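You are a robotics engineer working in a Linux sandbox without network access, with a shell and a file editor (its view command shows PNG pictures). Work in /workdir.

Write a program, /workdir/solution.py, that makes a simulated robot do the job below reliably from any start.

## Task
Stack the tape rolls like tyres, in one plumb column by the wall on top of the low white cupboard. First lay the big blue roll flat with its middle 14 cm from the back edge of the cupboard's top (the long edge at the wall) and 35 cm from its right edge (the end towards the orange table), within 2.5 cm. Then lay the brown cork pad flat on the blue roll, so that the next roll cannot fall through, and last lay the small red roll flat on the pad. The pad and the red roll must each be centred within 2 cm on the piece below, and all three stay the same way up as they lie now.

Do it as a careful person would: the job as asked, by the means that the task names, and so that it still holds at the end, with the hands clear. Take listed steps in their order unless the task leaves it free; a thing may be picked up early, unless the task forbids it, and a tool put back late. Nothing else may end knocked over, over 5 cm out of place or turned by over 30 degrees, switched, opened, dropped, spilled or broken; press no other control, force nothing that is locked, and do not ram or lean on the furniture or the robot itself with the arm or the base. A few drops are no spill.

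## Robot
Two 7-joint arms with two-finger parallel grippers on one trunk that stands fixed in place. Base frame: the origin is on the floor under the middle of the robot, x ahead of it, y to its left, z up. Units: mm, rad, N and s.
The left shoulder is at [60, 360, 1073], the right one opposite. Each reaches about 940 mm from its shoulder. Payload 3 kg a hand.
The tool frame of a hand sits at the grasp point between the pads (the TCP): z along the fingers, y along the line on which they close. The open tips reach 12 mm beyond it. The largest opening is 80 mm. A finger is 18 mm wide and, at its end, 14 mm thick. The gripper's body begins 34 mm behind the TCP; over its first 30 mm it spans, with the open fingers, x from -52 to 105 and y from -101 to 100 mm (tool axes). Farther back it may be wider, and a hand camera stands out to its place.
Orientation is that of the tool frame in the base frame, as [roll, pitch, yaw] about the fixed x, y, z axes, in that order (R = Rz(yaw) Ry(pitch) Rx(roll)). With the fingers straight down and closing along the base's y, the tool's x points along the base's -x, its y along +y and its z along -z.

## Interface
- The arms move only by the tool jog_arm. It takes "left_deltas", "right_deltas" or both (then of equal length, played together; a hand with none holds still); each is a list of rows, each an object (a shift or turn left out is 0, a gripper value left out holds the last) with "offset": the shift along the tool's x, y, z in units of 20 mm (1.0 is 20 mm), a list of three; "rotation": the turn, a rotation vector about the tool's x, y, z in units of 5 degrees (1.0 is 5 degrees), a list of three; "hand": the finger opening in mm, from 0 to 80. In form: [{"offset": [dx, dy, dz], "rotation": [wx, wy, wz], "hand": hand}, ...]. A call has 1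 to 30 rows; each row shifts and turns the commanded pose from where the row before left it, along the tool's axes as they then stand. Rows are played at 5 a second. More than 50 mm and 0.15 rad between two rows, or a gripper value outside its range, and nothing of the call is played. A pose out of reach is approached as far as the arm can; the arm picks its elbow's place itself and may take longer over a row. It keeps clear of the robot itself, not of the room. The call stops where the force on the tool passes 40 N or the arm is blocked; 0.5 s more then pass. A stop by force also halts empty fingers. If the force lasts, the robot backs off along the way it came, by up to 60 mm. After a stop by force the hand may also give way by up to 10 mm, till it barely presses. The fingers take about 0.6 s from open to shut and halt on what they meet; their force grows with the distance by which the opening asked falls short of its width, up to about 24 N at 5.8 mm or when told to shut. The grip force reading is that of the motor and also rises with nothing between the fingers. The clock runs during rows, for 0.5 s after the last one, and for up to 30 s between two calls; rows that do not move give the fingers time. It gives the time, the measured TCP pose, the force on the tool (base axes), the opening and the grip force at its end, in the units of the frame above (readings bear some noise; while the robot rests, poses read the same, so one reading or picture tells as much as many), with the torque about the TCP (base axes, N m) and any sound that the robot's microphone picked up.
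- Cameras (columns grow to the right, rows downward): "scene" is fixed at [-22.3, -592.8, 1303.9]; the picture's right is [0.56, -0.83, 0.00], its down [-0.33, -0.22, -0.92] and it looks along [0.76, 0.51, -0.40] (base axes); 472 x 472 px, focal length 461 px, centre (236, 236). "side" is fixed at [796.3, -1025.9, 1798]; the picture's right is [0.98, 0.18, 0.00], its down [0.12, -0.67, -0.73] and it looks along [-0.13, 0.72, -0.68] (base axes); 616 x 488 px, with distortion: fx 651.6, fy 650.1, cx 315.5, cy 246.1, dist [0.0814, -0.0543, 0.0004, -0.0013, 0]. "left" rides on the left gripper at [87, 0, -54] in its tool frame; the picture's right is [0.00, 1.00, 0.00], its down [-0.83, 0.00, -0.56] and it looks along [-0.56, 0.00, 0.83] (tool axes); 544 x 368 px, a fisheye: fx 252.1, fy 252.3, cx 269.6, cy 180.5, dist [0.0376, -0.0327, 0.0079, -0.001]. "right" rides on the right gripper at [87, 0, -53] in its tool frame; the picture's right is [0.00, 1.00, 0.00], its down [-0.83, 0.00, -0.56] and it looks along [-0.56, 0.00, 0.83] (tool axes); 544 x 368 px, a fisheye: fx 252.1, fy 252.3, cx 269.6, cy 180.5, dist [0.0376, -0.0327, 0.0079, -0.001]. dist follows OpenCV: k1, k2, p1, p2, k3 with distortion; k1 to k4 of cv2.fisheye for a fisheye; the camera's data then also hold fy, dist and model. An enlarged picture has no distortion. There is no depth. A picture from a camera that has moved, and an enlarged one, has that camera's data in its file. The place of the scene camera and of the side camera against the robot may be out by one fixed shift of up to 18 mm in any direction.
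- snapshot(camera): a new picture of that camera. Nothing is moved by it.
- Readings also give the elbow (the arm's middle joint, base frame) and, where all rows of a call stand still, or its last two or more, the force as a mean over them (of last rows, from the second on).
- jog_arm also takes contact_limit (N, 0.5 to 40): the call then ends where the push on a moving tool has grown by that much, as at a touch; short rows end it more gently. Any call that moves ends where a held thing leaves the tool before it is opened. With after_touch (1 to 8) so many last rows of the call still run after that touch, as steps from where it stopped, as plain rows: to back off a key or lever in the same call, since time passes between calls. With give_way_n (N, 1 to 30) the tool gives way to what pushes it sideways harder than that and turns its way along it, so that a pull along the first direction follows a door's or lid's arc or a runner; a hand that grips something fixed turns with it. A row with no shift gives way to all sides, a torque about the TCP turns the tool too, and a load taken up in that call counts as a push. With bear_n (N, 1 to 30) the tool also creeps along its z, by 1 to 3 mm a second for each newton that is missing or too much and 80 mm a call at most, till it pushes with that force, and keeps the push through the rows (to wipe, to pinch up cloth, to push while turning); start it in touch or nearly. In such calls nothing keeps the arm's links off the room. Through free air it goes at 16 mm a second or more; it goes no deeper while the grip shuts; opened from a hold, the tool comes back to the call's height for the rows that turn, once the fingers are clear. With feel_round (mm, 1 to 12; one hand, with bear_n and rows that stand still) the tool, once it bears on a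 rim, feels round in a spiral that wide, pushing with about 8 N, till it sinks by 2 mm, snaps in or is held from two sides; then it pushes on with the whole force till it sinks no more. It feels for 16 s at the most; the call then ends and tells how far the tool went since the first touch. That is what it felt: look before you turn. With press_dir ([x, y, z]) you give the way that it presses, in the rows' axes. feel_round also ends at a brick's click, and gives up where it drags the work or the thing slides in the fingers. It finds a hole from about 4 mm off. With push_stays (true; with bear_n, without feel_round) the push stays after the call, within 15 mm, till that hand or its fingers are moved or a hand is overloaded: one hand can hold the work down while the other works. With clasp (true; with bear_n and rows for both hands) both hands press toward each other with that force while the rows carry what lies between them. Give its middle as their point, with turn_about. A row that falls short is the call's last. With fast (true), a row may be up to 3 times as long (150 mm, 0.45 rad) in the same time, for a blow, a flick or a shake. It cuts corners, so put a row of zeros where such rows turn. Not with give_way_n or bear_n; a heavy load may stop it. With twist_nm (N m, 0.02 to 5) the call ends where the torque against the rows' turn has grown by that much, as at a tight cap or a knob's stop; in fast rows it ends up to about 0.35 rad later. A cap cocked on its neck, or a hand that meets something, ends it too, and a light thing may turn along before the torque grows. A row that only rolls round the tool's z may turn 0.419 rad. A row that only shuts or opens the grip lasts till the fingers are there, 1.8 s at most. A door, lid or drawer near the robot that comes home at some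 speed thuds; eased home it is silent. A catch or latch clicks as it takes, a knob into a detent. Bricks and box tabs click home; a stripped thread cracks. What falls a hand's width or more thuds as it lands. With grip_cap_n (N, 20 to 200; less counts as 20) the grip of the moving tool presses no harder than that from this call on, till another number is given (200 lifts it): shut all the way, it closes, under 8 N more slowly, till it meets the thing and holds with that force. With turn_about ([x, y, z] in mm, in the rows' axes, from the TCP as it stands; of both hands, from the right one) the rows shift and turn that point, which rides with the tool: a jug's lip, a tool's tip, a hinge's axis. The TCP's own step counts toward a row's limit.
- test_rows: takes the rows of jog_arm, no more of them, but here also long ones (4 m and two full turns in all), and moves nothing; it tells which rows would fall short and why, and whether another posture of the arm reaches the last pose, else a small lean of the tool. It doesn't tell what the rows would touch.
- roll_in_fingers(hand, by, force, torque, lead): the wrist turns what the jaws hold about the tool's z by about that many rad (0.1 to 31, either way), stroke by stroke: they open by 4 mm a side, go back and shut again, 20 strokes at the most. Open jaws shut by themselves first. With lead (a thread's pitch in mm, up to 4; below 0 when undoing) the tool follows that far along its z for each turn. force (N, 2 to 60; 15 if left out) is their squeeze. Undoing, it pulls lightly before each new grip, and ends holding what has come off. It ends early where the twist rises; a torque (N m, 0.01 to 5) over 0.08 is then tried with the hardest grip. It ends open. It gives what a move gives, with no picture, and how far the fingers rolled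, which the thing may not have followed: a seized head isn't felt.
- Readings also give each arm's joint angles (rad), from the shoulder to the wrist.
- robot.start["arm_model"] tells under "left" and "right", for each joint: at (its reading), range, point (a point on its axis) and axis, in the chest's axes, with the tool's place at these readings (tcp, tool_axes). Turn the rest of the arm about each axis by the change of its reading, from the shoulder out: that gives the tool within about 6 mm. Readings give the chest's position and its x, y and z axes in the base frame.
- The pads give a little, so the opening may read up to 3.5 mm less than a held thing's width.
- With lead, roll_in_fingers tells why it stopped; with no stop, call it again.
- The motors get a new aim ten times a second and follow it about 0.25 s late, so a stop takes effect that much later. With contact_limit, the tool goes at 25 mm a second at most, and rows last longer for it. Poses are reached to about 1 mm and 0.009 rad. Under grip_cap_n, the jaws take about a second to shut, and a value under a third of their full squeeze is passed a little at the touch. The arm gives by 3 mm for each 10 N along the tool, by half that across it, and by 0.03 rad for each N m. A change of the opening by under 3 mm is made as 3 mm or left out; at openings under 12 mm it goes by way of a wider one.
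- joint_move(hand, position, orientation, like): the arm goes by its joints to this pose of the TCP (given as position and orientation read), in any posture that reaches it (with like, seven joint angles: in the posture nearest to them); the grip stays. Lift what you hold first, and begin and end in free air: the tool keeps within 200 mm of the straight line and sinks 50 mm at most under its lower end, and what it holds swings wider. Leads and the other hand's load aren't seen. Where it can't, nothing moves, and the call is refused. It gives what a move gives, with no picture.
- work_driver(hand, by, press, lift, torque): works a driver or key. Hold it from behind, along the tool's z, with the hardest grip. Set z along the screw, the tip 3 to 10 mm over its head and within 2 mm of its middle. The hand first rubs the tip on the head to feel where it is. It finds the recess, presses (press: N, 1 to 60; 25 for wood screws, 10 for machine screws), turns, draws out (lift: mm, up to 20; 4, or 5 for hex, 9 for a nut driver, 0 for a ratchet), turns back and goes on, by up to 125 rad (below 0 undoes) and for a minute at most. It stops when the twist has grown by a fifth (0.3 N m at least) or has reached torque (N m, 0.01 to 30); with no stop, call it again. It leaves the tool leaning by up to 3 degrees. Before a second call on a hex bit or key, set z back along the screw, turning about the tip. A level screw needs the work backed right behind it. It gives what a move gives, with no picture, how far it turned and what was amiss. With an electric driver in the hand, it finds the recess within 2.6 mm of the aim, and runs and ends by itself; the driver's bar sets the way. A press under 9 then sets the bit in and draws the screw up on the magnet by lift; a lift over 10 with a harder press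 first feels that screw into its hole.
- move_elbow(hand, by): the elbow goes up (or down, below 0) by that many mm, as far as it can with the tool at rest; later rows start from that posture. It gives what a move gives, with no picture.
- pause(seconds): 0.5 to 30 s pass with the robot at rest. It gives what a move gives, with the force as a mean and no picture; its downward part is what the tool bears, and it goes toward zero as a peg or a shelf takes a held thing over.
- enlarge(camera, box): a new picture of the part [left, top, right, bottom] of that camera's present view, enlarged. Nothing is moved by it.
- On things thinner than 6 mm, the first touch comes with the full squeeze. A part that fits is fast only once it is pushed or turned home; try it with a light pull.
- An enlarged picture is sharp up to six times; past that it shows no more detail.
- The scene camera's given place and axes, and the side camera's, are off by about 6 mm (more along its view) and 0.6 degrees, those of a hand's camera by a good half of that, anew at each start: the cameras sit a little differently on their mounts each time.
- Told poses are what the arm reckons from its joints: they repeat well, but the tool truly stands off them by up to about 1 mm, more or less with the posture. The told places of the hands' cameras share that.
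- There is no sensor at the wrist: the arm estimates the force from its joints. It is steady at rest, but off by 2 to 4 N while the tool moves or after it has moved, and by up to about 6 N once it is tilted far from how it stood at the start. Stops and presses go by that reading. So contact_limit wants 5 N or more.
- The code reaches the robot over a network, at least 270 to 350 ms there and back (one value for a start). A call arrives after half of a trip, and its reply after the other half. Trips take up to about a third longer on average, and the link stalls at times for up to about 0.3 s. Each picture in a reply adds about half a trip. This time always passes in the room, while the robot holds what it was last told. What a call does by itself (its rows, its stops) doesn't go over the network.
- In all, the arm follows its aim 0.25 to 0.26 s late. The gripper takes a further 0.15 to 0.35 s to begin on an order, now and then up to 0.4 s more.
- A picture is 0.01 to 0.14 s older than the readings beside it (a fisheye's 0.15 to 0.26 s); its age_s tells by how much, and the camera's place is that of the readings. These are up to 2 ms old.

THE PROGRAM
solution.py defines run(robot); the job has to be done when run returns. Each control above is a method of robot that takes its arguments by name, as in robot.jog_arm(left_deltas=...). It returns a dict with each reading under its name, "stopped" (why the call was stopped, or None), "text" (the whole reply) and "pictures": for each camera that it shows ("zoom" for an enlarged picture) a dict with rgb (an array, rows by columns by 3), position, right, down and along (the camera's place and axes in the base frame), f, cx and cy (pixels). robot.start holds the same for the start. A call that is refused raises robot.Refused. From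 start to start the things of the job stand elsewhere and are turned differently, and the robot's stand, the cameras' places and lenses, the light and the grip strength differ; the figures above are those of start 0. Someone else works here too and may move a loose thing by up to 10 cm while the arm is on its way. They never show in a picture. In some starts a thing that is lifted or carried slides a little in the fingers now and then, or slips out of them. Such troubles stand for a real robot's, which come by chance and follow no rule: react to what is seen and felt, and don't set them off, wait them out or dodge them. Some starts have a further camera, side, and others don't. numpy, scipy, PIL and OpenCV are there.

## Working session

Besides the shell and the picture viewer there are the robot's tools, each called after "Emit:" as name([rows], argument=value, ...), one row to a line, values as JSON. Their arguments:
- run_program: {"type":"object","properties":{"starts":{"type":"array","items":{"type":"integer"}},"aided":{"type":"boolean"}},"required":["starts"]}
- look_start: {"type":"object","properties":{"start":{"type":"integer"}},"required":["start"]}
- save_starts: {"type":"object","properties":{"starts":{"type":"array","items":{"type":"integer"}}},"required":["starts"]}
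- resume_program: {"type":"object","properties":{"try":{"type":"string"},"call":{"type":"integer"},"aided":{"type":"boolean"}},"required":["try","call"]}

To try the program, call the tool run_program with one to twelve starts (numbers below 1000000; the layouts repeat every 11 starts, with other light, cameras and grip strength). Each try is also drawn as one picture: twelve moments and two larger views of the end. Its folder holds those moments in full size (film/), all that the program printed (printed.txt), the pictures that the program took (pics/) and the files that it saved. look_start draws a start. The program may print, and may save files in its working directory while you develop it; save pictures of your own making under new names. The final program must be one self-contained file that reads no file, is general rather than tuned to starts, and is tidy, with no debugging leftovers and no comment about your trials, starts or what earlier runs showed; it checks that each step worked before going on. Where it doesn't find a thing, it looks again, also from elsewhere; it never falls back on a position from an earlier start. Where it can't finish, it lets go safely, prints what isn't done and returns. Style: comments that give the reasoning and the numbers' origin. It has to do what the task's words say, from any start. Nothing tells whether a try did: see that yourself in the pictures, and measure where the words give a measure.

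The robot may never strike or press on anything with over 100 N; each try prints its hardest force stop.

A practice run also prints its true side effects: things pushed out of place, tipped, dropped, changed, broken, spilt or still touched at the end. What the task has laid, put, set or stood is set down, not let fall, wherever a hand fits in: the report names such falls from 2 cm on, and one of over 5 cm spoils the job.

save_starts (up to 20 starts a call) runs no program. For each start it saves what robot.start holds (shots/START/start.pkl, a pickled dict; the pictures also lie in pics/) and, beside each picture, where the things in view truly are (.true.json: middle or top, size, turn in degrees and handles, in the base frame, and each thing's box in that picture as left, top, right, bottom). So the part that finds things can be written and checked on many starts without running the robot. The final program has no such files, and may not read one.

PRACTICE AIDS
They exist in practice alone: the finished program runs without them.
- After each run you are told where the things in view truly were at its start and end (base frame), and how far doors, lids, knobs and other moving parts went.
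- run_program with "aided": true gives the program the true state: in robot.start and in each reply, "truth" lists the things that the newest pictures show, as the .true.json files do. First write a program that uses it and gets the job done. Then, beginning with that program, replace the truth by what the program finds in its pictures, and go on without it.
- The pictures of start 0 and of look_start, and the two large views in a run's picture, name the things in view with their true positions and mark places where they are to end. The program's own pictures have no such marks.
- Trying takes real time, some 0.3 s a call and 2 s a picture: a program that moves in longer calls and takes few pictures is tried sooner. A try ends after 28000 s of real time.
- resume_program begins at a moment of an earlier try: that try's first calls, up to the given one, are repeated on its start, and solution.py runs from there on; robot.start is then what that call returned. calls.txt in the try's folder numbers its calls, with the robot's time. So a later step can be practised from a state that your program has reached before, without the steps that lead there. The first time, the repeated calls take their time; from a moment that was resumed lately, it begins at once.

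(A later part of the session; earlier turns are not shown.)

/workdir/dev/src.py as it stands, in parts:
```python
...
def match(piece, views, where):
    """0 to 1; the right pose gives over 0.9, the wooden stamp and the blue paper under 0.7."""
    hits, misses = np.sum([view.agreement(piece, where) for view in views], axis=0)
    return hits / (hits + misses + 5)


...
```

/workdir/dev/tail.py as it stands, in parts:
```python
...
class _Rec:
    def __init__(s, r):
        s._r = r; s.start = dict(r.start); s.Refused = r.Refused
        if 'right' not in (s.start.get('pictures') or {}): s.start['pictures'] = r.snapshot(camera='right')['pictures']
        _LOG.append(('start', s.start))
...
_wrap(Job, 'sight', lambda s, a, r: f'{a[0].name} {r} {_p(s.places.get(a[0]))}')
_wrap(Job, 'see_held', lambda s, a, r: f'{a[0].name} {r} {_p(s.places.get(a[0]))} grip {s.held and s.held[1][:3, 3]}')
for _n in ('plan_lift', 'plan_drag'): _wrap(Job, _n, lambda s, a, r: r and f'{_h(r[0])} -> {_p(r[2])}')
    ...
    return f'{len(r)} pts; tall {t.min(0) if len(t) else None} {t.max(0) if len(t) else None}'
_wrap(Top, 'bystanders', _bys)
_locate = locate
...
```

Emit:
run_program(starts=[0,1,5,10,21,24], aided=true)

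```text
start 0: the program ran to its end; ended at 199 s after 118 calls; force stops 0; side effects: none; picture: runs/010_start0/film.png
truly, at the start (base frame, mm): masking tape middle [651.0, -256.0, 812.0], turned 92.0 degrees; cupboard top top [748.0, -60.0, 800.0], turned -90.0 degrees; cork pad middle [679.0, -129.0, 809.0], turned 161.0 degrees; insulating tape middle [634.0, 15.0, 809.0], turned -59.0 degrees; square plywood template middle [675.0, 164.0, 802.0], turned -97.0 degrees; rubber stamp middle [848.0, -380.0, 839.0], turned -90.0 degrees; chequered paper square middle [455.0, -695.0, 760.0], its own corners [[364.0, -616.0, 761.0], [376.0, -786.0, 760.0], [546.0, -774.0, 760.0], [534.0, -604.0, 760.0]], 100% lying open; top left parts cabinet drawer middle [851.0, -644.0, 1008.0], slid to 0.0 (shut 0.0, open 125.0); blue paper square middle [660.0, -690.0, 760.0], its own corners [[583.0, -598.0, 760.0], [568.0, -767.0, 761.0], [737.0, -782.0, 761.0], [752.0, -613.0, 760.0]], 100% lying open; second left parts cabinet drawer middle [851.0, -644.0, 935.0], slid to 0.0 (shut 0.0, open 125.0)
truly, at the end (base frame, mm): masking tape middle [809.0, -110.0, 812.0], turned 92.0 degrees; cupboard top top [748.0, -60.0, 800.0], turned -90.0 degrees; cork pad middle [810.0, -110.0, 834.0], turned 162.0 degrees; insulating tape middle [810.0, -110.0, 852.0], turned -37.0 degrees; rubber stamp middle [848.0, -380.0, 839.0], turned -90.0 degrees; top left parts cabinet drawer middle [851.0, -644.0, 1008.0], slid to 0.0 (shut 0.0, open 125.0); second left parts cabinet drawer middle [851.0, -644.0, 935.0], slid to 0.0 (shut 0.0, open 125.0)
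truly, parts that move: top left parts cabinet drawer slides from 0 (shut) to 125 (open) mm: 0 at the start, 0 to 0 on the way, 0 at the end; second left parts cabinet drawer slides from 0 (shut) to 125 (open) mm: 0 at the start, 0 to 0 on the way, 0 at the end; third left parts cabinet drawer slides from 0 (shut) to 125 (open) mm: 0 at the start, 0 to 0 on the way, 0 at the end; bottom left parts cabinet drawer slides from 0 (shut) to 125 (open) mm: 0 at the start, 0 to 0 on the way, 0 at the end; right cupboard door turns from 0 (shut) to 108 (open) degrees: 0 at the start, 0 to 0 on the way, 0 at the end; left cupboard door turns from 0 (shut) to 108 (open) degrees: 0 at the start, 0 to 0 on the way, 0 at the end
Done: the blue roll, the cork pad and the red roll stand in one column.
steps: ['blue', 'cork', 'cork', 'red', 'red']

start 1: the program ran to its end; ended at 476 s after 276 calls; force stops 0; side effects: red tape tipped; picture: runs/010_start1/film.png
truly, at the start (base frame, mm): masking tape middle [334.0, -367.0, 812.0], turned -16.0 degrees; cupboard top top [448.0, -60.0, 800.0], turned -90.0 degrees; cork pad middle [352.0, -86.0, 809.0], turned 95.0 degrees; insulating tape middle [449.0, -238.0, 809.0], turned 153.0 degrees; top left parts cabinet drawer middle [551.0, -644.0, 1008.0], slid to 0.0 (shut 0.0, open 125.0); second left parts cabinet drawer middle [551.0, -644.0, 935.0], slid to 0.0 (shut 0.0, open 125.0); rubber stamp middle [548.0, -380.0, 839.0], turned -90.0 degrees; third left parts cabinet drawer middle [551.0, -644.0, 862.0], slid to 0.0 (shut 0.0, open 125.0); square plywood template middle [375.0, 84.0, 802.0], turned -97.0 degrees; top second parts cabinet drawer middle [551.0, -741.0, 1008.0], slid to 0.0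 (shut 0.0, open 125.0); second second parts cabinet drawer middle [551.0, -741.0, 935.0], slid to 0.0 (shut 0.0, open 125.0); bottom left parts cabinet drawer middle [551.0, -644.0, 789.0], slid to 0.0 (shut 0.0, open 125.0); third second parts cabinet drawer middle [551.0, -741.0, 862.0], slid to 0.0 (shut 0.0, open 125.0); blue paper square middle [360.0, -690.0, 760.0], its own corners [[283.0, -598.0, 760.0], [268.0, -767.0, 761.0], [437.0, -782.0, 761.0], [452.0, -613.0, 760.0]], 100% lying open; bottom second parts cabinet drawer middle [551.0, -741.0, 789.0], slid to 0.0 (shut 0.0, open 125.0); second third parts cabinet drawer middle [551.0, -838.0, 935.0], slid to 0.0 (shut 0.0, open 125.0)
truly, at the end (base frame, mm): masking tape middle [508.0, -112.0, 812.0], turned -41.0 degrees; cupboard top top [448.0, -60.0, 800.0], turned -90.0 degrees; cork pad middle [509.0, -112.0, 834.0], turned 92.0 degrees; insulating tape middle [508.0, -111.0, 852.0], turned -170.0 degrees; rubber stamp middle [548.0, -380.0, 839.0], turned -90.0 degrees; top left parts cabinet drawer middle [551.0, -644.0, 1008.0], slid to 0.0 (shut 0.0, open 125.0); second left parts cabinet drawer middle [551.0, -644.0, 935.0], slid to 0.0 (shut 0.0, open 125.0)
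truly, parts that move: top left parts cabinet drawer slides from 0 (shut) to 125 (open) mm: 0 at the start, 0 to 0 on the way, 0 at the end; second left parts cabinet drawer slides from 0 (shut) to 125 (open) mm: 0 at the start, 0 to 0 on the way, 0 at the end; third left parts cabinet drawer slides from 0 (shut) to 125 (open) mm: 0 at the start, 0 to 0 on the way, 0 at the end; top second parts cabinet drawer slides from 0 (shut) to 125 (open) mm: 0 at the start, 0 to 0 on the way, 0 at the end; second second parts cabinet drawer slides from 0 (shut) to 125 (open) mm: 0 at the start, 0 to 0 on the way, 0 at the end; bottom left parts cabinet drawer slides from 0 (shut) to 125 (open) mm: 0 at the start, 0 to 0 on the way, 0 at the end; third second parts cabinet drawer slides from 0 (shut) to 125 (open) mm: 0 at the start, 0 to 0 on the way, 0 at the end; bottom second parts cabinet drawer slides from 0 (shut) to 125 (open) mm: 0 at the start, 0 to 0 on the way, 0 at the end
Done: the blue roll, the cork pad and the red roll stand in one column.
steps: ['blue', 'cork', 'cork', 'cork', 'cork', 'cork', 'cork', 'cork', 'cork', 'cork', 'red', 'red', 'red']

start 5: the program ran to its end; ended at 543 s after 315 calls; force stops 0; side effects: none; picture: runs/010_start5/film.png
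truly, at the start (base frame, mm): masking tape middle [514.0, -139.0, 812.0], turned 1.0 degrees; cupboard top top [448.0, -60.0, 800.0], turned -90.0 degrees; cork pad middle [345.0, -64.0, 809.0], turned -114.0 degrees; insulating tape middle [450.0, 71.0, 809.0], turned 97.0 degrees; rubber stamp middle [548.0, -380.0, 839.0], turned -90.0 degrees; square plywood template middle [343.0, 235.0, 802.0], turned -97.0 degrees; top left parts cabinet drawer middle [551.0, -644.0, 1008.0], slid to 0.0 (shut 0.0, open 125.0); second left parts cabinet drawer middle [551.0, -644.0, 935.0], slid to 0.0 (shut 0.0, open 125.0); third left parts cabinet drawer middle [551.0, -644.0, 862.0], slid to 0.0 (shut 0.0, open 125.0)
truly, at the end (base frame, mm): masking tape middle [510.0, -103.0, 812.0], turned 0.0 degrees; cupboard top top [448.0, -60.0, 800.0], turned -90.0 degrees; cork pad middle [511.0, -104.0, 834.0], turned -170.0 degrees; insulating tape middle [511.0, -104.0, 852.0], turned 75.0 degrees; rubber stamp middle [548.0, -380.0, 839.0], turned -90.0 degrees; top left parts cabinet drawer middle [551.0, -644.0, 1008.0], slid to 0.0 (shut 0.0, open 125.0); second left parts cabinet drawer middle [551.0, -644.0, 935.0], slid to 0.0 (shut 0.0, open 125.0)
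truly, parts that move: top left parts cabinet drawer slides from 0 (shut) to 125 (open) mm: 0 at the start, 0 to 0 on the way, 0 at the end; second left parts cabinet drawer slides from 0 (shut) to 125 (open) mm: 0 at the start, 0 to 0 on the way, 0 at the end; third left parts cabinet drawer slides from 0 (shut) to 125 (open) mm: 0 at the start, 0 to 0 on the way, 0 at the end; right cupboard door turns from 0 (shut) to 108 (open) degrees: 0 at the start, 0 to 0 on the way, 0 at the end; left cupboard door turns from 0 (shut) to 108 (open) degrees: 0 at the start, 0 to 0 on the way, 0 at the end
Done: the blue roll, the cork pad and the red roll stand in one column.
steps: ['blue', 'cork', 'cork', 'cork', 'cork', 'cork', 'blue', 'cork', 'cork', 'cork', 'red', 'red', 'red', 'red', 'red']

start 10: the program ran to its end; ended at 204 s after 120 calls; force stops 0; side effects: none; picture: runs/010_start10/film.png
truly, at the start (base frame, mm): masking tape middle [444.0, -246.0, 812.0], turned -20.0 degrees; cupboard top top [448.0, -60.0, 800.0], turned -90.0 degrees; cork pad middle [322.0, -240.0, 809.0], turned 95.0 degrees; insulating tape middle [372.0, -107.0, 809.0], turned -17.0 degrees; rubber stamp middle [548.0, -380.0, 839.0], turned -90.0 degrees; square plywood template middle [375.0, 111.0, 802.0], turned -97.0 degrees; top left parts cabinet drawer middle [551.0, -644.0, 1008.0], slid to 0.0 (shut 0.0, open 125.0); second left parts cabinet drawer middle [551.0, -644.0, 935.0], slid to 0.0 (shut 0.0, open 125.0); third left parts cabinet drawer middle [551.0, -644.0, 862.0], slid to 0.0 (shut 0.0, open 125.0); bottom left parts cabinet drawer middle [551.0, -644.0, 789.0], slid to 0.0 (shut 0.0, open 125.0); top second parts cabinet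 drawer middle [551.0, -741.0, 1008.0], slid to 0.0 (shut 0.0, open 125.0); second second parts cabinet drawer middle [551.0, -741.0, 935.0], slid to 0.0 (shut 0.0, open 125.0); blue paper square middle [360.0, -690.0, 760.0], its own corners [[283.0, -598.0, 760.0], [268.0, -767.0, 761.0], [437.0, -782.0, 761.0], [452.0, -613.0, 760.0]], 100% lying open; third second parts cabinet drawer middle [551.0, -741.0, 862.0], slid to 0.0 (shut 0.0, open 125.0)
truly, at the end (base frame, mm): masking tape middle [511.0, -107.0, 812.0], turned -15.0 degrees; cupboard top top [448.0, -60.0, 800.0], turned -90.0 degrees; cork pad middle [511.0, -107.0, 834.0], turned 97.0 degrees; insulating tape middle [512.0, -107.0, 852.0], turned -21.0 degrees; rubber stamp middle [548.0, -380.0, 839.0], turned -90.0 degrees; top left parts cabinet drawer middle [551.0, -644.0, 1008.0], slid to 0.0 (shut 0.0, open 125.0); second left parts cabinet drawer middle [551.0, -644.0, 935.0], slid to 0.0 (shut 0.0, open 125.0)
truly, parts that move: top left parts cabinet drawer slides from 0 (shut) to 125 (open) mm: 0 at the start, 0 to 0 on the way, 0 at the end; second left parts cabinet drawer slides from 0 (shut) to 125 (open) mm: 0 at the start, 0 to 0 on the way, 0 at the end; third left parts cabinet drawer slides from 0 (shut) to 125 (open) mm: 0 at the start, 0 to 0 on the way, 0 at the end; bottom left parts cabinet drawer slides from 0 (shut) to 125 (open) mm: 0 at the start, 0 to 0 on the way, 0 at the end; top second parts cabinet drawer slides from 0 (shut) to 125 (open) mm: 0 at the start, 0 to 0 on the way, 0 at the end; second second parts cabinet drawer slides from 0 (shut) to 125 (open) mm: 0 at the start, 0 to 0 on the way, 0 at the end; third second parts cabinet drawer slides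 from 0 (shut) to 125 (open) mm: 0 at the start, 0 to 0 on the way, 0 at the end; right cupboard door turns from 0 (shut) to 108 (open) degrees: 0 at the start, 0 to 0 on the way, 0 at the end
Done: the blue roll, the cork pad and the red roll stand in one column.
steps: ['blue', 'cork', 'cork', 'red', 'red']

start 21: the program ran to its end; ended at 217 s after 122 calls; force stops 0; side effects: none; picture: runs/010_start21/film.png
truly, at the start (base frame, mm): masking tape middle [444.0, -246.0, 812.0], turned -20.0 degrees; cupboard top top [448.0, -60.0, 800.0], turned -90.0 degrees; cork pad middle [322.0, -240.0, 809.0], turned 95.0 degrees; insulating tape middle [372.0, -107.0, 809.0], turned -17.0 degrees; top left parts cabinet drawer middle [551.0, -644.0, 1008.0], slid to 0.0 (shut 0.0, open 125.0); square plywood template middle [375.0, 111.0, 802.0], turned -97.0 degrees; second left parts cabinet drawer middle [551.0, -644.0, 935.0], slid to 0.0 (shut 0.0, open 125.0); top second parts cabinet drawer middle [551.0, -741.0, 1008.0], slid to 0.0 (shut 0.0, open 125.0); third left parts cabinet drawer middle [551.0, -644.0, 862.0], slid to 0.0 (shut 0.0, open 125.0); rubber stamp middle [548.0, -380.0, 839.0], turned -90.0 degrees; second second parts cabinet drawer middle [551.0, -741.0, 935.0], slid to 0.0 (shut 0.0, open 125.0); bottom left parts cabinet drawer middle [551.0, -644.0, 789.0], slid to 0.0 (shut 0.0, open 125.0); third second parts cabinet drawer middle [551.0, -741.0, 862.0], slid to 0.0 (shut 0.0, open 125.0); blue paper square middle [360.0, -690.0, 760.0], its own corners [[283.0, -598.0, 760.0], [268.0, -767.0, 761.0], [437.0, -782.0, 761.0], [452.0, -613.0, 760.0]], 100% lying open; top third parts cabinet drawer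 middle [551.0, -838.0, 1008.0], slid to 0.0 (shut 0.0, open 125.0); second third parts cabinet drawer middle [551.0, -838.0, 935.0], slid to 0.0 (shut 0.0, open 125.0)
truly, at the end (base frame, mm): masking tape middle [512.0, -110.0, 812.0], turned -19.0 degrees; cupboard top top [448.0, -60.0, 800.0], turned -90.0 degrees; cork pad middle [516.0, -109.0, 834.0], turned 100.0 degrees; insulating tape middle [516.0, -109.0, 852.0], turned 47.0 degrees; rubber stamp middle [548.0, -380.0, 839.0], turned -90.0 degrees; top left parts cabinet drawer middle [551.0, -644.0, 1008.0], slid to 0.0 (shut 0.0, open 125.0); second left parts cabinet drawer middle [551.0, -644.0, 935.0], slid to 0.0 (shut 0.0, open 125.0)
truly, parts that move: top left parts cabinet drawer slides from 0 (shut) to 125 (open) mm: 0 at the start, 0 to 0 on the way, 0 at the end; second left parts cabinet drawer slides from 0 (shut) to 125 (open) mm: 0 at the start, 0 to 0 on the way, 0 at the end; top second parts cabinet drawer slides from 0 (shut) to 125 (open) mm: 0 at the start, 0 to 0 on the way, 0 at the end; third left parts cabinet drawer slides from 0 (shut) to 125 (open) mm: 0 at the start, 0 to 0 on the way, 0 at the end; second second parts cabinet drawer slides from 0 (shut) to 125 (open) mm: 0 at the start, 0 to 0 on the way, 0 at the end; bottom left parts cabinet drawer slides from 0 (shut) to 125 (open) mm: 0 at the start, 0 to 0 on the way, 0 at the end; third second parts cabinet drawer slides from 0 (shut) to 125 (open) mm: 0 at the start, 0 to 0 on the way, 0 at the end; top third parts cabinet drawer slides from 0 (shut) to 125 (open) mm: 0 at the start, 0 to 0 on the way, 0 at the end
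Done: the blue roll, the cork pad and the red roll stand in one column.
steps: ['blue', 'cork', 'cork', 'red', 'red']

start 24: the program ran to its end; ended at 224 s after 134 calls; force stops 0; side effects: red tape tipped; picture: runs/010_start24/film.png
truly, at the start (base frame, mm): masking tape middle [516.0, -364.0, 812.0], turned 176.0 degrees; cupboard top top [648.0, -60.0, 800.0], turned -90.0 degrees; cork pad middle [582.0, -68.0, 809.0], turned 178.0 degrees; insulating tape middle [664.0, -261.0, 809.0], turned -3.0 degrees; square plywood template middle [575.0, 96.0, 802.0], turned -97.0 degrees; top left parts cabinet drawer middle [751.0, -644.0, 1008.0], slid to 0.0 (shut 0.0, open 125.0); second left parts cabinet drawer middle [751.0, -644.0, 935.0], slid to 0.0 (shut 0.0, open 125.0); rubber stamp middle [748.0, -380.0, 839.0], turned -90.0 degrees; blue paper square middle [560.0, -690.0, 760.0], its own corners [[483.0, -598.0, 760.0], [468.0, -767.0, 761.0], [637.0, -782.0, 761.0], [652.0, -613.0, 760.0]], 100% lying open; chequered paper square middle [355.0, -695.0, 760.0], its own corners [[264.0, -616.0, 761.0], [276.0, -786.0, 760.0], [446.0, -774.0, 760.0], [434.0, -604.0, 760.0]], 100% lying open; third left parts cabinet drawer middle [751.0, -644.0, 862.0], slid to 0.0 (shut 0.0, open 125.0); top second parts cabinet drawer middle [751.0, -741.0, 1008.0], slid to 0.0 (shut 0.0, open 125.0); second second parts cabinet drawer middle [751.0, -741.0, 935.0], slid to 0.0 (shut 0.0, open 125.0); bottom left parts cabinet drawer middle [751.0, -644.0, 789.0], slid to 0.0 (shut 0.0, open 125.0)
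truly, at the end (base frame, mm): masking tape middle [705.0, -112.0, 812.0], turned 172.0 degrees; cupboard top top [648.0, -60.0, 800.0], turned -90.0 degrees; cork pad middle [705.0, -111.0, 834.0], turned 180.0 degrees; insulating tape middle [725.0, -191.0, 831.0], turned 13.0 degrees; square plywood template middle [575.0, 96.0, 802.0], turned -97.0 degrees; rubber stamp middle [748.0, -380.0, 839.0], turned -90.0 degrees
truly, parts that move: top left parts cabinet drawer slides from 0 (shut) to 125 (open) mm: 0 at the start, 0 to 0 on the way, 0 at the end; second left parts cabinet drawer slides from 0 (shut) to 125 (open) mm: 0 at the start, 0 to 0 on the way, 0 at the end; third left parts cabinet drawer slides from 0 (shut) to 125 (open) mm: 0 at the start, 0 to 0 on the way, 0 at the end; top second parts cabinet drawer slides from 0 (shut) to 125 (open) mm: 0 at the start, 0 to 0 on the way, 0 at the end; second second parts cabinet drawer slides from 0 (shut) to 125 (open) mm: 0 at the start, 0 to 0 on the way, 0 at the end; bottom left parts cabinet drawer slides from 0 (shut) to 125 (open) mm: 0 at the start, 0 to 0 on the way, 0 at the end; third second parts cabinet drawer slides from 0 (shut) to 125 (open) mm: 0 at the start, 0 to 0 on the way, 0 at the end; bottom second parts cabinet drawer slides from 0 (shut) to 125 (open) mm: 0 at the start, 0 to 0 on the way, 0 at the end
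Stopped: the red roll can't be found on the cupboard. Not in place: red roll.
steps: ['blue', 'cork', 'cork', 'red', 'red']
```

```bash
cd /workdir && cat > dev/brief.py <<'E'
"""brief.py rundir: the trace without routine rows; truth only where it changes"""
import sys,re
for run in sys.argv[1:]:
    print('#####',run); last={}; pend=''
    for l in open(run+'/trace.txt'):
        l=l.rstrip()
        if 'snapshot' in l:
            parts=l.split('|')[1:]
            for p in parts:
                k=p.split()[0]; last[k]=p.strip()
            continue
        if re.match(r'\s+\d+ (jog_arm|joint_move|pause)',l):
            if 'STOP' in l and ('changed by' not in l): print('   ',l.strip()[:150])
            elif 'STOP' in l and '-v' in sys.argv: print('   ',l.strip()[:60])
            continue
        if any(k in l for k in ('bystanders','route','see_held','centre')) and 'False' not in l: continue
        if l.startswith('  sight'):
            k={'blue':'mask','cork':'cork','red':'insu'}[l.split(']')[1].split()[0]]
            t=last.get(k,'')
            if 'True' in l and re.search(r' t[0-3]$',l) and t.endswith(' t0'): continue
            l+='   TRUE '+t
        print(re.sub(r' \[0\.\ds\]','',l)[:170])
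E
python3 dev/brief.py runs/010_start0 runs/010_start1 runs/010_start24
```

```text
##### runs/010_start0
  find_top [1.5s] [ 940.2 -461.2  800.7] h-1 t0 762.0 804.0 goal [ 806.3 -108.8  813.2]
  next_step ===== blue roll -> [ 806.3 -108.8  813.2]
  plan_lift [ 638.5 -299.7  817.2] h-15 lean0 -> [ 806.3 -108.8  813.2] h0 t0
  plan_lift [ 637.9 -300.9  816.5] h-15 lean0 -> [ 806.3 -108.8  813.2] h-0 t0
  next_step ===== cork pad -> [ 807.  -107.4  834.7]
  plan_lift [ 678.7 -126.6  816.9] h-19 lean0 -> [ 807.  -107.4  834.7] h161 t0
  plan_lift [ 678.1 -128.7  816.5] h-19 lean0 -> [ 807.  -107.4  834.7] h161 t0
  DROP cork pad 67 from [ 750.4 -142.9  860.3]
  sight cork pad True [ 747.9 -145.4  828.1] h160 t23   TRUE cork [748.0, -148.0, 828.0] h160 t23
  next_step ===== cork pad -> [ 807.2 -107.5  834.7]
  plan_lift [ 745.4 -148.   836.9] h-24 lean29 -> [ 807.2 -107.5  834.7] h162 t0
  sight cork pad True [ 747.7 -147.   827.4] h160 t23   TRUE cork [748.0, -148.0, 828.0] h160 t23
  plan_lift [ 745.1 -149.8  836.2] h-24 lean30 -> [ 807.2 -107.5  834.7] h162 t0
  see_held cork pad False [ 747.2 -147.1  862.3] h160 t23 grip [-0.5 -0.2  9.7]
  next_step ===== red roll -> [ 808.6 -107.2  853.2]
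  plan_lift [632.9  16.5 820.7] h30 lean11 -> [ 808.6 -107.2  853.2] h-0 t0
  plan_lift [634.3  15.7 818. ] h30 lean11 -> [ 808.6 -107.2  853.2] h-0 t0
  DROP red roll 39 from [779.1 -81.  879.4]
  next_step ===== red roll -> [ 808.2 -107.5  853.2]
  plan_lift [777.9 -79.5 862.5] h-45 lean11 -> [ 808.2 -107.5  853.2] h23 t0
  plan_lift [777.3 -80.6 861.2] h-45 lean11 -> [ 808.2 -107.5  853.2] h23 t0
##### runs/010_start1
  find_top [1.5s] [ 648.8 -461.6  799.2] h0 t0 400.0 800.0 goal [ 508.8 -111.6  811.7]
  next_step ===== blue roll -> [ 508.8 -111.6  811.7]
  plan_lift [ 365.7 -401.   816.2] h45 lean0 -> [ 508.8 -111.6  811.7] h-23 t0
  plan_lift [ 368.3 -399.4  816.2] h45 lean0 -> [ 508.8 -111.6  811.7] h-23 t0
  next_step ===== cork pad -> [ 506.2 -114.7  833.2]
  plan_lift [351.2 -86.8 816.3] h95 lean0 -> [ 506.2 -114.7  833.2] h95 t0
  plan_lift [352.5 -84.4 815.2] h95 lean0 -> [ 506.2 -114.7  833.2] h95 t0
    47 jog_arm 5 t 82.8 [415.1, -88.5, 856.8] F [-0.8, 0.0, -0.5] w 59.2 q3 0.077 STOP stopped in row 5 (right hand): the held thing left the tool; the co
  next_step ===== cork pad -> [ 505.9 -114.3  833.2]
  plan_lift [407.6 -71.6 815.9] h95 lean0 -> [ 505.9 -114.3  833.2] h95 t0
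  plan_lift [408.4 -68.3 816.7] h95 lean0 -> [ 505.9 -114.3  833.2] h95 t0
  next_step ===== cork pad -> [ 504.5 -113.9  833.2]
  plan_lift None
  plan_drag [409.4 -91.1 829.5] h5 lean0 -> [ 348.8 -101.6  808.5] h95 t0
  plan_lift None
  plan_drag [411.3 -90.1 829.2] h5 lean0 -> [ 348.8 -101.6  808.2] h95 t0
  next_step ===== cork pad -> [ 506.5 -114.1  833.2]
  plan_lift [ 349.4 -102.4  816.2] h95 lean0 -> [ 506.5 -114.1  833.2] h95 t0
  plan_lift [350.7 -99.7 816.3] h95 lean0 -> [ 506.5 -114.1  833.2] h95 t0
    99 jog_arm 10 t 172.5 [351.3, -100.3, 838.8] F [-1.4, -1.3, -1.2] w 0.0 q3 0.079 STOP stopped in row 1 (right hand): the held thing left the tool; the
  next_step ===== cork pad -> [ 505.6 -114.6  833.2]
  plan_lift [ 351.2 -103.   816. ] h94 lean0 -> [ 505.6 -114.6  833.2] h94 t0
  plan_lift [ 352.7 -100.3  816.2] h94 lean0 -> [ 505.6 -114.6  833.2] h94 t0
  DROP cork pad 45 from [ 460.9 -104.9  859.7]
  next_step ===== cork pad -> [ 506.5 -114.3  833.2]
  plan_lift [ 461.5 -108.5  840.5] h95 lean0 -> [ 506.5 -114.3  833.2] h95 t0
    locate cork pad 0.86
  sight cork pad True [ 470.9 -115.8  849.6] h98 t15   TRUE cork [462.0, -107.0, 834.0] h94 t0
  plan_lift [ 471.5 -113.8  857.3] h98 lean15 -> [ 506.5 -114.3  833.2] h98 t0
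  plan_lift [ 462.7 -105.   841. ] h94 lean0 -> [ 506.5 -114.3  833.2] h94 t0
  plan_lift [ 462.4 -105.   841.7] h94 lean0 -> [ 506.5 -114.3  833.2] h94 t0
  next_step ===== cork pad -> [ 506.6 -114.2  833.2]
  plan_lift [ 462.2 -108.4  840.3] h94 lean0 -> [ 506.6 -114.2  833.2] h94 t0
    locate cork pad 0.91
  plan_lift [ 463.5 -105.2  841.8] h93 lean0 -> [ 506.6 -114.2  833.2] h93 t0
  next_step ===== cork pad -> [ 506.2 -114.2  833.2]
  plan_lift [ 463.6 -108.7  841. ] h94 lean0 -> [ 506.2 -114.2  833.2] h94 t0
    locate cork pad 0.85
  sight cork pad True [ 471.5 -113.5  846.3] h98 t13   TRUE cork [464.0, -107.0, 834.0] h94 t0
  plan_lift [ 472.3 -111.9  854.1] h98 lean13 -> [ 506.2 -114.2  833.2] h97 t0
  plan_lift [ 465.1 -105.5  841. ] h93 lean0 -> [ 506.2 -114.2  833.2] h93 t0
    locate cork pad 0.9
  plan_lift [ 465.1 -105.4  842. ] h93 lean0 -> [ 506.2 -114.2  833.2] h93 t0
  next_step ===== cork pad -> [ 506.9 -114.2  833.2]
  plan_lift [ 465.7 -108.7  840.1] h93 lean0 -> [ 506.9 -114.2  833.2] h93 t0
    locate cork pad 0.9
  plan_lift [ 466.2 -105.5  841.6] h93 lean0 -> [ 506.9 -114.2  833.2] h93 t0
  next_step ===== red roll -> [ 506.3 -113.5  851.7]
  plan_lift [ 447.8 -239.8  816.7] h45 lean0 -> [ 506.3 -113.5  851.7] h0 t0
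  plan_lift [ 449.8 -237.3  816.6] h45 lean0 -> [ 506.3 -113.5  851.7] h-0 t0
  DROP red roll 48 from [ 476.1 -151.8  876.7]
  sight red roll True [ 423.7 -202.7  809. ] h0 t0   TRUE insu [425.0, -201.0, 809.0] h117 t180
  next_step ===== red roll -> [ 506.3 -113.2  851.7]
  plan_lift [ 423.7 -202.7  816.5] h30 lean0 -> [ 506.3 -113.2  851.7] h0 t0
  sight red roll True [ 425.4 -201.   809.1] h0 t0   TRUE insu [425.0, -201.0, 809.0] h117 t180
  plan_lift [ 425.4 -201.   816.6] h30 lean0 -> [ 506.3 -113.2  851.7] h0 t0
  DROP red roll 34 from [ 473.6 -124.1  876.5]
  sight red roll True [ 434.3 -133.7  823.9] h-3 t36   TRUE insu [435.0, -132.0, 824.0] h115 t148
  next_step ===== red roll -> [ 507.6 -113.3  851.7]
  plan_lift [ 429.1 -134.9  831.2] h15 lean25 -> [ 507.6 -113.3  851.7] h69 t0
  sight red roll True [ 436.6 -132.   823.5] h-2 t33   TRUE insu [435.0, -132.0, 824.0] h115 t148
  plan_lift [ 431.7 -133.   831.1] h15 lean22 -> [ 507.6 -113.3  851.7] h69 t0
  sight red roll True [ 507.1 -112.   851.5] h69 t0   TRUE insu [508.0, -111.0, 852.0] h-170 t180
##### runs/010_start24
  find_top [1.5s] [ 843.8 -463.   799.3] h0 t0 396.0 798.0 goal [ 703.8 -113.   811.8]
  next_step ===== blue roll -> [ 703.8 -113.   811.8]
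  plan_lift [ 515.  -412.3  817.6] h-0 lean0 -> [ 703.8 -113.   811.8] h-0 t0
  plan_lift [ 566.2 -402.4  815.7] h0 lean0 -> [ 703.8 -113.   811.8] h0 t0
  plan_lift [ 566.1 -402.5  816. ] h0 lean0 -> [ 703.8 -113.   811.8] h0 t0
  next_step ===== cork pad -> [ 703.2 -114.6  833.3]
  plan_lift [580.9 -69.8 815.2] h-2 lean0 -> [ 703.2 -114.6  833.3] h178 t0
  plan_lift [581.7 -68.5 815.8] h-2 lean0 -> [ 703.2 -114.6  833.3] h178 t0
  DROP cork pad 91 from [640.5 -49.1 858.1]
  sight cork pad True [638.5 -49.2 822.2] h-179 t14   TRUE cork [640.0, -47.0, 824.0] h-179 t16
  next_step ===== cork pad -> [ 702.9 -114.8  833.3]
  plan_lift [627.4 -47.8 828.4] h1 lean14 -> [ 702.9 -114.8  833.3] h180 t0
  sight cork pad True [639.2 -47.3 822.5] h-179 t16   TRUE cork [640.0, -47.0, 824.0] h-179 t16
  plan_lift [628.  -45.6 828.6] h1 lean16 -> [ 702.9 -114.8  833.3] h179 t0
  next_step ===== red roll -> [ 704.1 -113.8  851.8]
  plan_lift [ 662.6 -262.6  816.7] h-0 lean0 -> [ 704.1 -113.8  851.8] h-0 t0
  plan_lift [ 663.6 -261.2  815.9] h-0 lean0 -> [ 704.1 -113.8  851.8] h-0 t0
  DROP red roll 59 from [ 718.1 -172.   877.1]
  next_step ===== red roll -> [ 704.8 -113.3  851.8]
  plan_lift [ 724.2 -200.3  815.4] h90 lean0 -> [ 704.8 -113.3  851.8] h-0 t0
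  plan_lift [ 723.1 -198.   816. ] h90 lean0 -> [ 704.8 -113.3  851.8] h0 t0
  DROP red roll 47 from [ 712.9 -159.9  876.6]
    locate red roll False
  sight red roll False [ 721.1 -197.9  866.7] h0 t0   TRUE insu [725.0, -191.0, 831.0] h13 t90
    locate red roll False
  sight red roll False [ 721.1 -197.9  866.7] h0 t0   TRUE insu [725.0, -191.0, 831.0] h13 t90
    locate red roll False
  sight red roll False [ 721.1 -197.9  866.7] h0 t0   TRUE insu [725.0, -191.0, 831.0] h13 t90
    locate red roll False
  sight red roll False [ 721.1 -197.9  866.7] h0 t0   TRUE insu [725.0, -191.0, 831.0] h13 t90
    locate red roll False
  sight red roll False [ 721.1 -197.9  866.7] h0 t0   TRUE insu [725.0, -191.0, 831.0] h13 t90
```

```bash
cd /workdir && python3 dev/brief.py runs/010_start5 runs/010_start10 runs/010_start21
```

```text
##### runs/010_start5
  find_top [1.5s] [ 648.9 -459.6  800.2] h0 t0 420.0 800.0 goal [ 508.9 -109.6  812.7]
  next_step ===== blue roll -> [ 508.9 -109.6  812.7]
  plan_lift [ 527.1 -184.4  817.1] h15 lean0 -> [ 508.9 -109.6  812.7] h-0 t0
  plan_lift [ 525.9 -185.1  816.6] h15 lean0 -> [ 508.9 -109.6  812.7] h-0 t0
  next_step ===== cork pad -> [ 510.  -108.4  834.2]
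  plan_lift [345.9 -64.2 817.7] h66 lean0 -> [ 510.  -108.4  834.2] h43 t0
  plan_lift [344.4 -64.7 816.5] h66 lean0 -> [ 510.  -108.4  834.2] h43 t0
  DROP cork pad 63 from [465.9 -63.3 861.3]
  sight cork pad True [462.5 -54.3 824.8] h39 t29   TRUE cork [462.0, -55.0, 826.0] h-142 t31
  next_step ===== cork pad -> [ 510.6 -108.3  834.2]
  plan_lift None
  plan_drag [455.8 -46.6 843.2] h66 lean29 -> [368.9 -59.6 824.8] h39 t29
  sight cork pad True [461.2 -55.8 825.3] h38 t30   TRUE cork [462.0, -55.0, 826.0] h-142 t31
  plan_lift None
  plan_drag [454.7 -47.5 843.5] h65 lean30 -> [368.9 -59.6 825.3] h38 t30
  next_step ===== cork pad -> [ 517.9 -120.1  834.2]
  plan_lift [390.1 -60.6 817.2] h39 lean0 -> [ 517.9 -120.1  834.2] h16 t0
  plan_lift [389.2 -60.9 816.7] h39 lean0 -> [ 517.9 -120.1  834.2] h16 t0
  DROP cork pad 55 from [466.9 -99.5 859.5]
  next_step ===== cork pad -> [ 518.  -119.8  834.2]
  plan_lift [468.6 -99.1 842.1] h16 lean0 -> [ 518.  -119.8  834.2] h16 t0
  plan_lift [467.2 -99.7 841.8] h16 lean0 -> [ 518.  -119.8  834.2] h16 t0
  next_step ===== cork pad -> [ 408.9 -219.6  809.2]
  plan_lift [ 519.6 -119.5  841.2] h16 lean0 -> [ 408.9 -219.6  809.2] h16 t0
  plan_lift [ 518.  -120.2  841.4] h16 lean0 -> [ 408.9 -219.6  809.2] h16 t0
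  next_step ===== blue roll -> [ 508.9 -109.6  812.7]
  plan_lift [ 531.1 -165.7  816.7] h15 lean0 -> [ 508.9 -109.6  812.7] h-0 t0
  plan_lift [ 529.9 -166.   816.5] h15 lean0 -> [ 508.9 -109.6  812.7] h-0 t0
  next_step ===== cork pad -> [ 510.2 -108.6  834.2]
  plan_lift [ 411.1 -219.7  816.6] h16 lean0 -> [ 510.2 -108.6  834.2] h16 t0
  plan_lift [ 409.6 -219.7  816.6] h16 lean0 -> [ 510.2 -108.6  834.2] h16 t0
    167 jog_arm 9 t 284.8 [488.5, -153.1, 860.6] F [0.3, -0.4, -0.2] w 0.0 q3 0.145 STOP stopped in row 9 (right hand): the held thing left the tool; the 
  sight cork pad True [ 467.4 -184.6  823.4] h8 t17   TRUE cork [466.0, -185.0, 824.0] h-172 t18
  next_step ===== cork pad -> [ 510.2 -108.8  834.2]
  plan_lift [ 466.6 -187.3  832.5] h5 lean24 -> [ 510.2 -108.8  834.2] h9 t0
  sight cork pad True [ 465.9 -185.   824.2] h8 t19   TRUE cork [466.0, -185.0, 824.0] h-172 t18
  plan_lift [ 465.2 -187.4  831.8] h8 lean19 -> [ 510.2 -108.8  834.2] h10 t0
  sight cork pad True [ 465.9 -185.   824.3] h8 t19   TRUE cork [466.0, -185.0, 824.0] h-172 t18
  plan_lift [ 465.3 -187.5  831.9] h8 lean19 -> [ 510.2 -108.8  834.2] h10 t0
    187 jog_arm 3 t 315.1 [465.1, -187.4, 865.7] F [1.8, 1.2, -1.9] w 20.4 q3 -0.297 STOP stopped in row 3 (right hand): the held thing left the tool; the
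  sight cork pad True [ 467.7 -179.9  823.9] h9 t18   TRUE cork [466.0, -180.0, 825.0] h-172 t19
  next_step ===== cork pad -> [ 510.4 -108.6  834.2]
  plan_lift [ 467.  -182.3  831.5] h9 lean18 -> [ 510.4 -108.6  834.2] h10 t0
  sight cork pad True [ 466.1 -180.6  825.4] h9 t20   TRUE cork [466.0, -180.0, 825.0] h-172 t19
  plan_lift [ 465.3 -183.2  832.9] h9 lean20 -> [ 510.4 -108.6  834.2] h10 t0
  next_step ===== red roll -> [ 511.2 -103.5  852.7]
  plan_lift [450.5  71.1 817.5] h30 lean0 -> [ 511.2 -103.5  852.7] h-0 t0
  plan_lift [449.9  70.5 816.6] h30 lean0 -> [ 511.2 -103.5  852.7] h-0 t0
    226 jog_arm 5 t 382.2 [463.8, 35.2, 837.2] F [0.3, 1.0, -0.3] w 11.1 q3 0.311 STOP stopped in row 5 (right hand): the held thing left the tool; the co
  next_step ===== red roll -> [ 511.1 -103.7  852.7]
  plan_lift [453.8  59.1 817.3] h15 lean0 -> [ 511.1 -103.7  852.7] h-0 t0
  plan_lift [453.5  58.8 816.6] h15 lean0 -> [ 511.1 -103.7  852.7] h-0 t0
    245 jog_arm 9 t 415.0 [474.1, -35.9, 876.9] F [1.9, -0.2, 0.0] w 7.8 q3 0.344 STOP stopped in row 8 (right hand): the held thing left the tool; the co
  next_step ===== red roll -> [ 511.1 -103.6  852.7]
  plan_lift [467.2 -12.8 818.5] h90 lean11 -> [ 511.1 -103.6  852.7] h-0 t0
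  plan_lift [466.  -14.2 818.2] h90 lean11 -> [ 511.1 -103.6  852.7] h0 t0
  DROP red roll 58 from [518.1 -45.8 879.9]
  next_step ===== red roll -> [ 510.5 -103.9  852.7]
  plan_lift [508.2  -8.  818.8] h60 lean0 -> [ 510.5 -103.9  852.7] h-23 t0
  plan_lift [508.   -8.9 818.3] h90 lean11 -> [ 510.5 -103.9  852.7] h0 t0
    locate red roll 0.85
  plan_lift [508.  -10.3 818.9] h90 lean11 -> [ 510.5 -103.9  852.7] h-0 t0
    285 jog_arm 6 t 486.3 [508.1, -9.8, 883.7] F [1.1, -1.3, -0.4] w 49.6 q3 0.244 STOP stopped in row 6 (right hand): the held thing left the tool; the c
  next_step ===== red roll -> [ 511.2 -103.9  852.7]
  plan_lift [510.7  -8.4 819.2] h90 lean11 -> [ 511.2 -103.9  852.7] h-0 t0
    locate red roll 0.86
  plan_lift [509.8 -10.3 819. ] h90 lean11 -> [ 511.2 -103.9  852.7] h0 t0
##### runs/010_start10
  find_top [1.6s] [ 650.1 -458.1  800.8] h0 t0 422.0 800.0 goal [ 510.1 -108.1  813.3]
  next_step ===== blue roll -> [ 510.1 -108.1  813.3]
  plan_lift [ 444.8 -292.3  817.8] h-0 lean0 -> [ 510.1 -108.1  813.3] h-0 t0
  plan_lift [ 444.  -292.8  817.8] h0 lean0 -> [ 510.1 -108.1  813.3] h0 t0
  next_step ===== cork pad -> [ 510.4 -106.1  834.8]
  plan_lift [ 323.1 -238.6  817.6] h95 lean11 -> [ 510.4 -106.1  834.8] h95 t0
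  plan_lift [ 321.5 -238.1  819.4] h95 lean11 -> [ 510.4 -106.1  834.8] h95 t0
  DROP cork pad 57 from [ 484.9 -155.8  864.4]
  sight cork pad True [ 482.4 -161.9  830.9] h99 t22   TRUE cork [482.0, -163.0, 831.0] h100 t24
  next_step ===== cork pad -> [ 510.8 -106.   834.8]
  plan_lift [ 480.8 -164.3  838.4] h99 lean22 -> [ 510.8 -106.   834.8] h97 t0
  sight cork pad True [ 481.  -161.1  832.4] h100 t24   TRUE cork [482.0, -163.0, 831.0] h100 t24
  plan_lift [ 479.5 -164.   839.7] h100 lean24 -> [ 510.8 -106.   834.8] h98 t0
  next_step ===== red roll -> [ 510.  -106.2  853.3]
  plan_lift [ 372.3 -106.2  818.4] h15 lean0 -> [ 510.  -106.2  853.3] h0 t0
  plan_lift [ 371.1 -106.4  818.3] h15 lean0 -> [ 510.  -106.2  853.3] h0 t0
  DROP red roll 76 from [ 438.5 -133.5  876.3]
  sight red roll True [ 432.5 -137.3  822.3] h-2 t24   TRUE insu [433.0, -138.0, 822.0] h-20 t26
  next_step ===== red roll -> [ 510.7 -105.9  853.3]
  plan_lift [ 429.8 -138.8  829.1] h14 lean24 -> [ 510.7 -105.9  853.3] h0 t0
  sight red roll True [ 432.2 -137.7  823.1] h-3 t27   TRUE insu [433.0, -138.0, 822.0] h-20 t26
  plan_lift [ 429.2 -139.2  829.8] h14 lean27 -> [ 510.7 -105.9  853.3] h0 t0
##### runs/010_start21
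  find_top [1.6s] [ 651.2 -459.7  799.8] h0 t0 398.0 802.0 goal [ 511.2 -109.7  812.3]
  next_step ===== blue roll -> [ 511.2 -109.7  812.3]
  plan_lift [ 446.2 -293.5  816.8] h-0 lean0 -> [ 511.2 -109.7  812.3] h-0 t0
  plan_lift [ 444.1 -293.3  816.9] h0 lean0 -> [ 511.2 -109.7  812.3] h0 t0
  next_step ===== cork pad -> [ 512.8 -110.   833.8]
  plan_lift [ 324.1 -240.1  817.9] h95 lean11 -> [ 512.8 -110.   833.8] h95 t0
  plan_lift [ 321.1 -240.2  818.5] h95 lean11 -> [ 512.8 -110.   833.8] h95 t0
  DROP cork pad 64 from [ 471.9 -157.6  863.2]
  sight cork pad True [ 469.8 -163.1  828.7] h101 t21   TRUE cork [468.0, -163.0, 829.0] h100 t21
  next_step ===== cork pad -> [ 513.1 -109.9  833.8]
  plan_lift [ 468.  -166.   837.6] h98 lean14 -> [ 513.1 -109.9  833.8] h99 t0
  sight cork pad True [ 466.8 -163.5  828.4] h101 t21   TRUE cork [468.0, -163.0, 829.0] h100 t21
  plan_lift [ 464.8 -166.3  837.3] h98 lean15 -> [ 513.1 -109.9  833.8] h99 t0
  next_step ===== red roll -> [ 513.1 -109.7  852.3]
  plan_lift [ 373.8 -106.9  817.2] h15 lean0 -> [ 513.1 -109.7  852.3] h-0 t0
  plan_lift [ 371.9 -106.7  817.5] h15 lean0 -> [ 513.1 -109.7  852.3] h-0 t0
  DROP red roll 64 from [ 452.7 -130.   879.5]
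  sight red roll True [ 442.  -131.8  825.2] h-5 t36   TRUE insu [440.0, -132.0, 824.0] h-26 t32
  next_step ===== red roll -> [ 516.9 -109.2  852.3]
  plan_lift [ 437.3 -134.3  832.6] h14 lean25 -> [ 516.9 -109.2  852.3] h69 t0
  sight red roll True [ 441.4 -131.6  824.1] h-3 t34   TRUE insu [440.0, -132.0, 824.0] h-26 t32
  plan_lift [ 436.8 -133.5  831.6] h16 lean22 -> [ 516.9 -109.2  852.3] h70 t0
```

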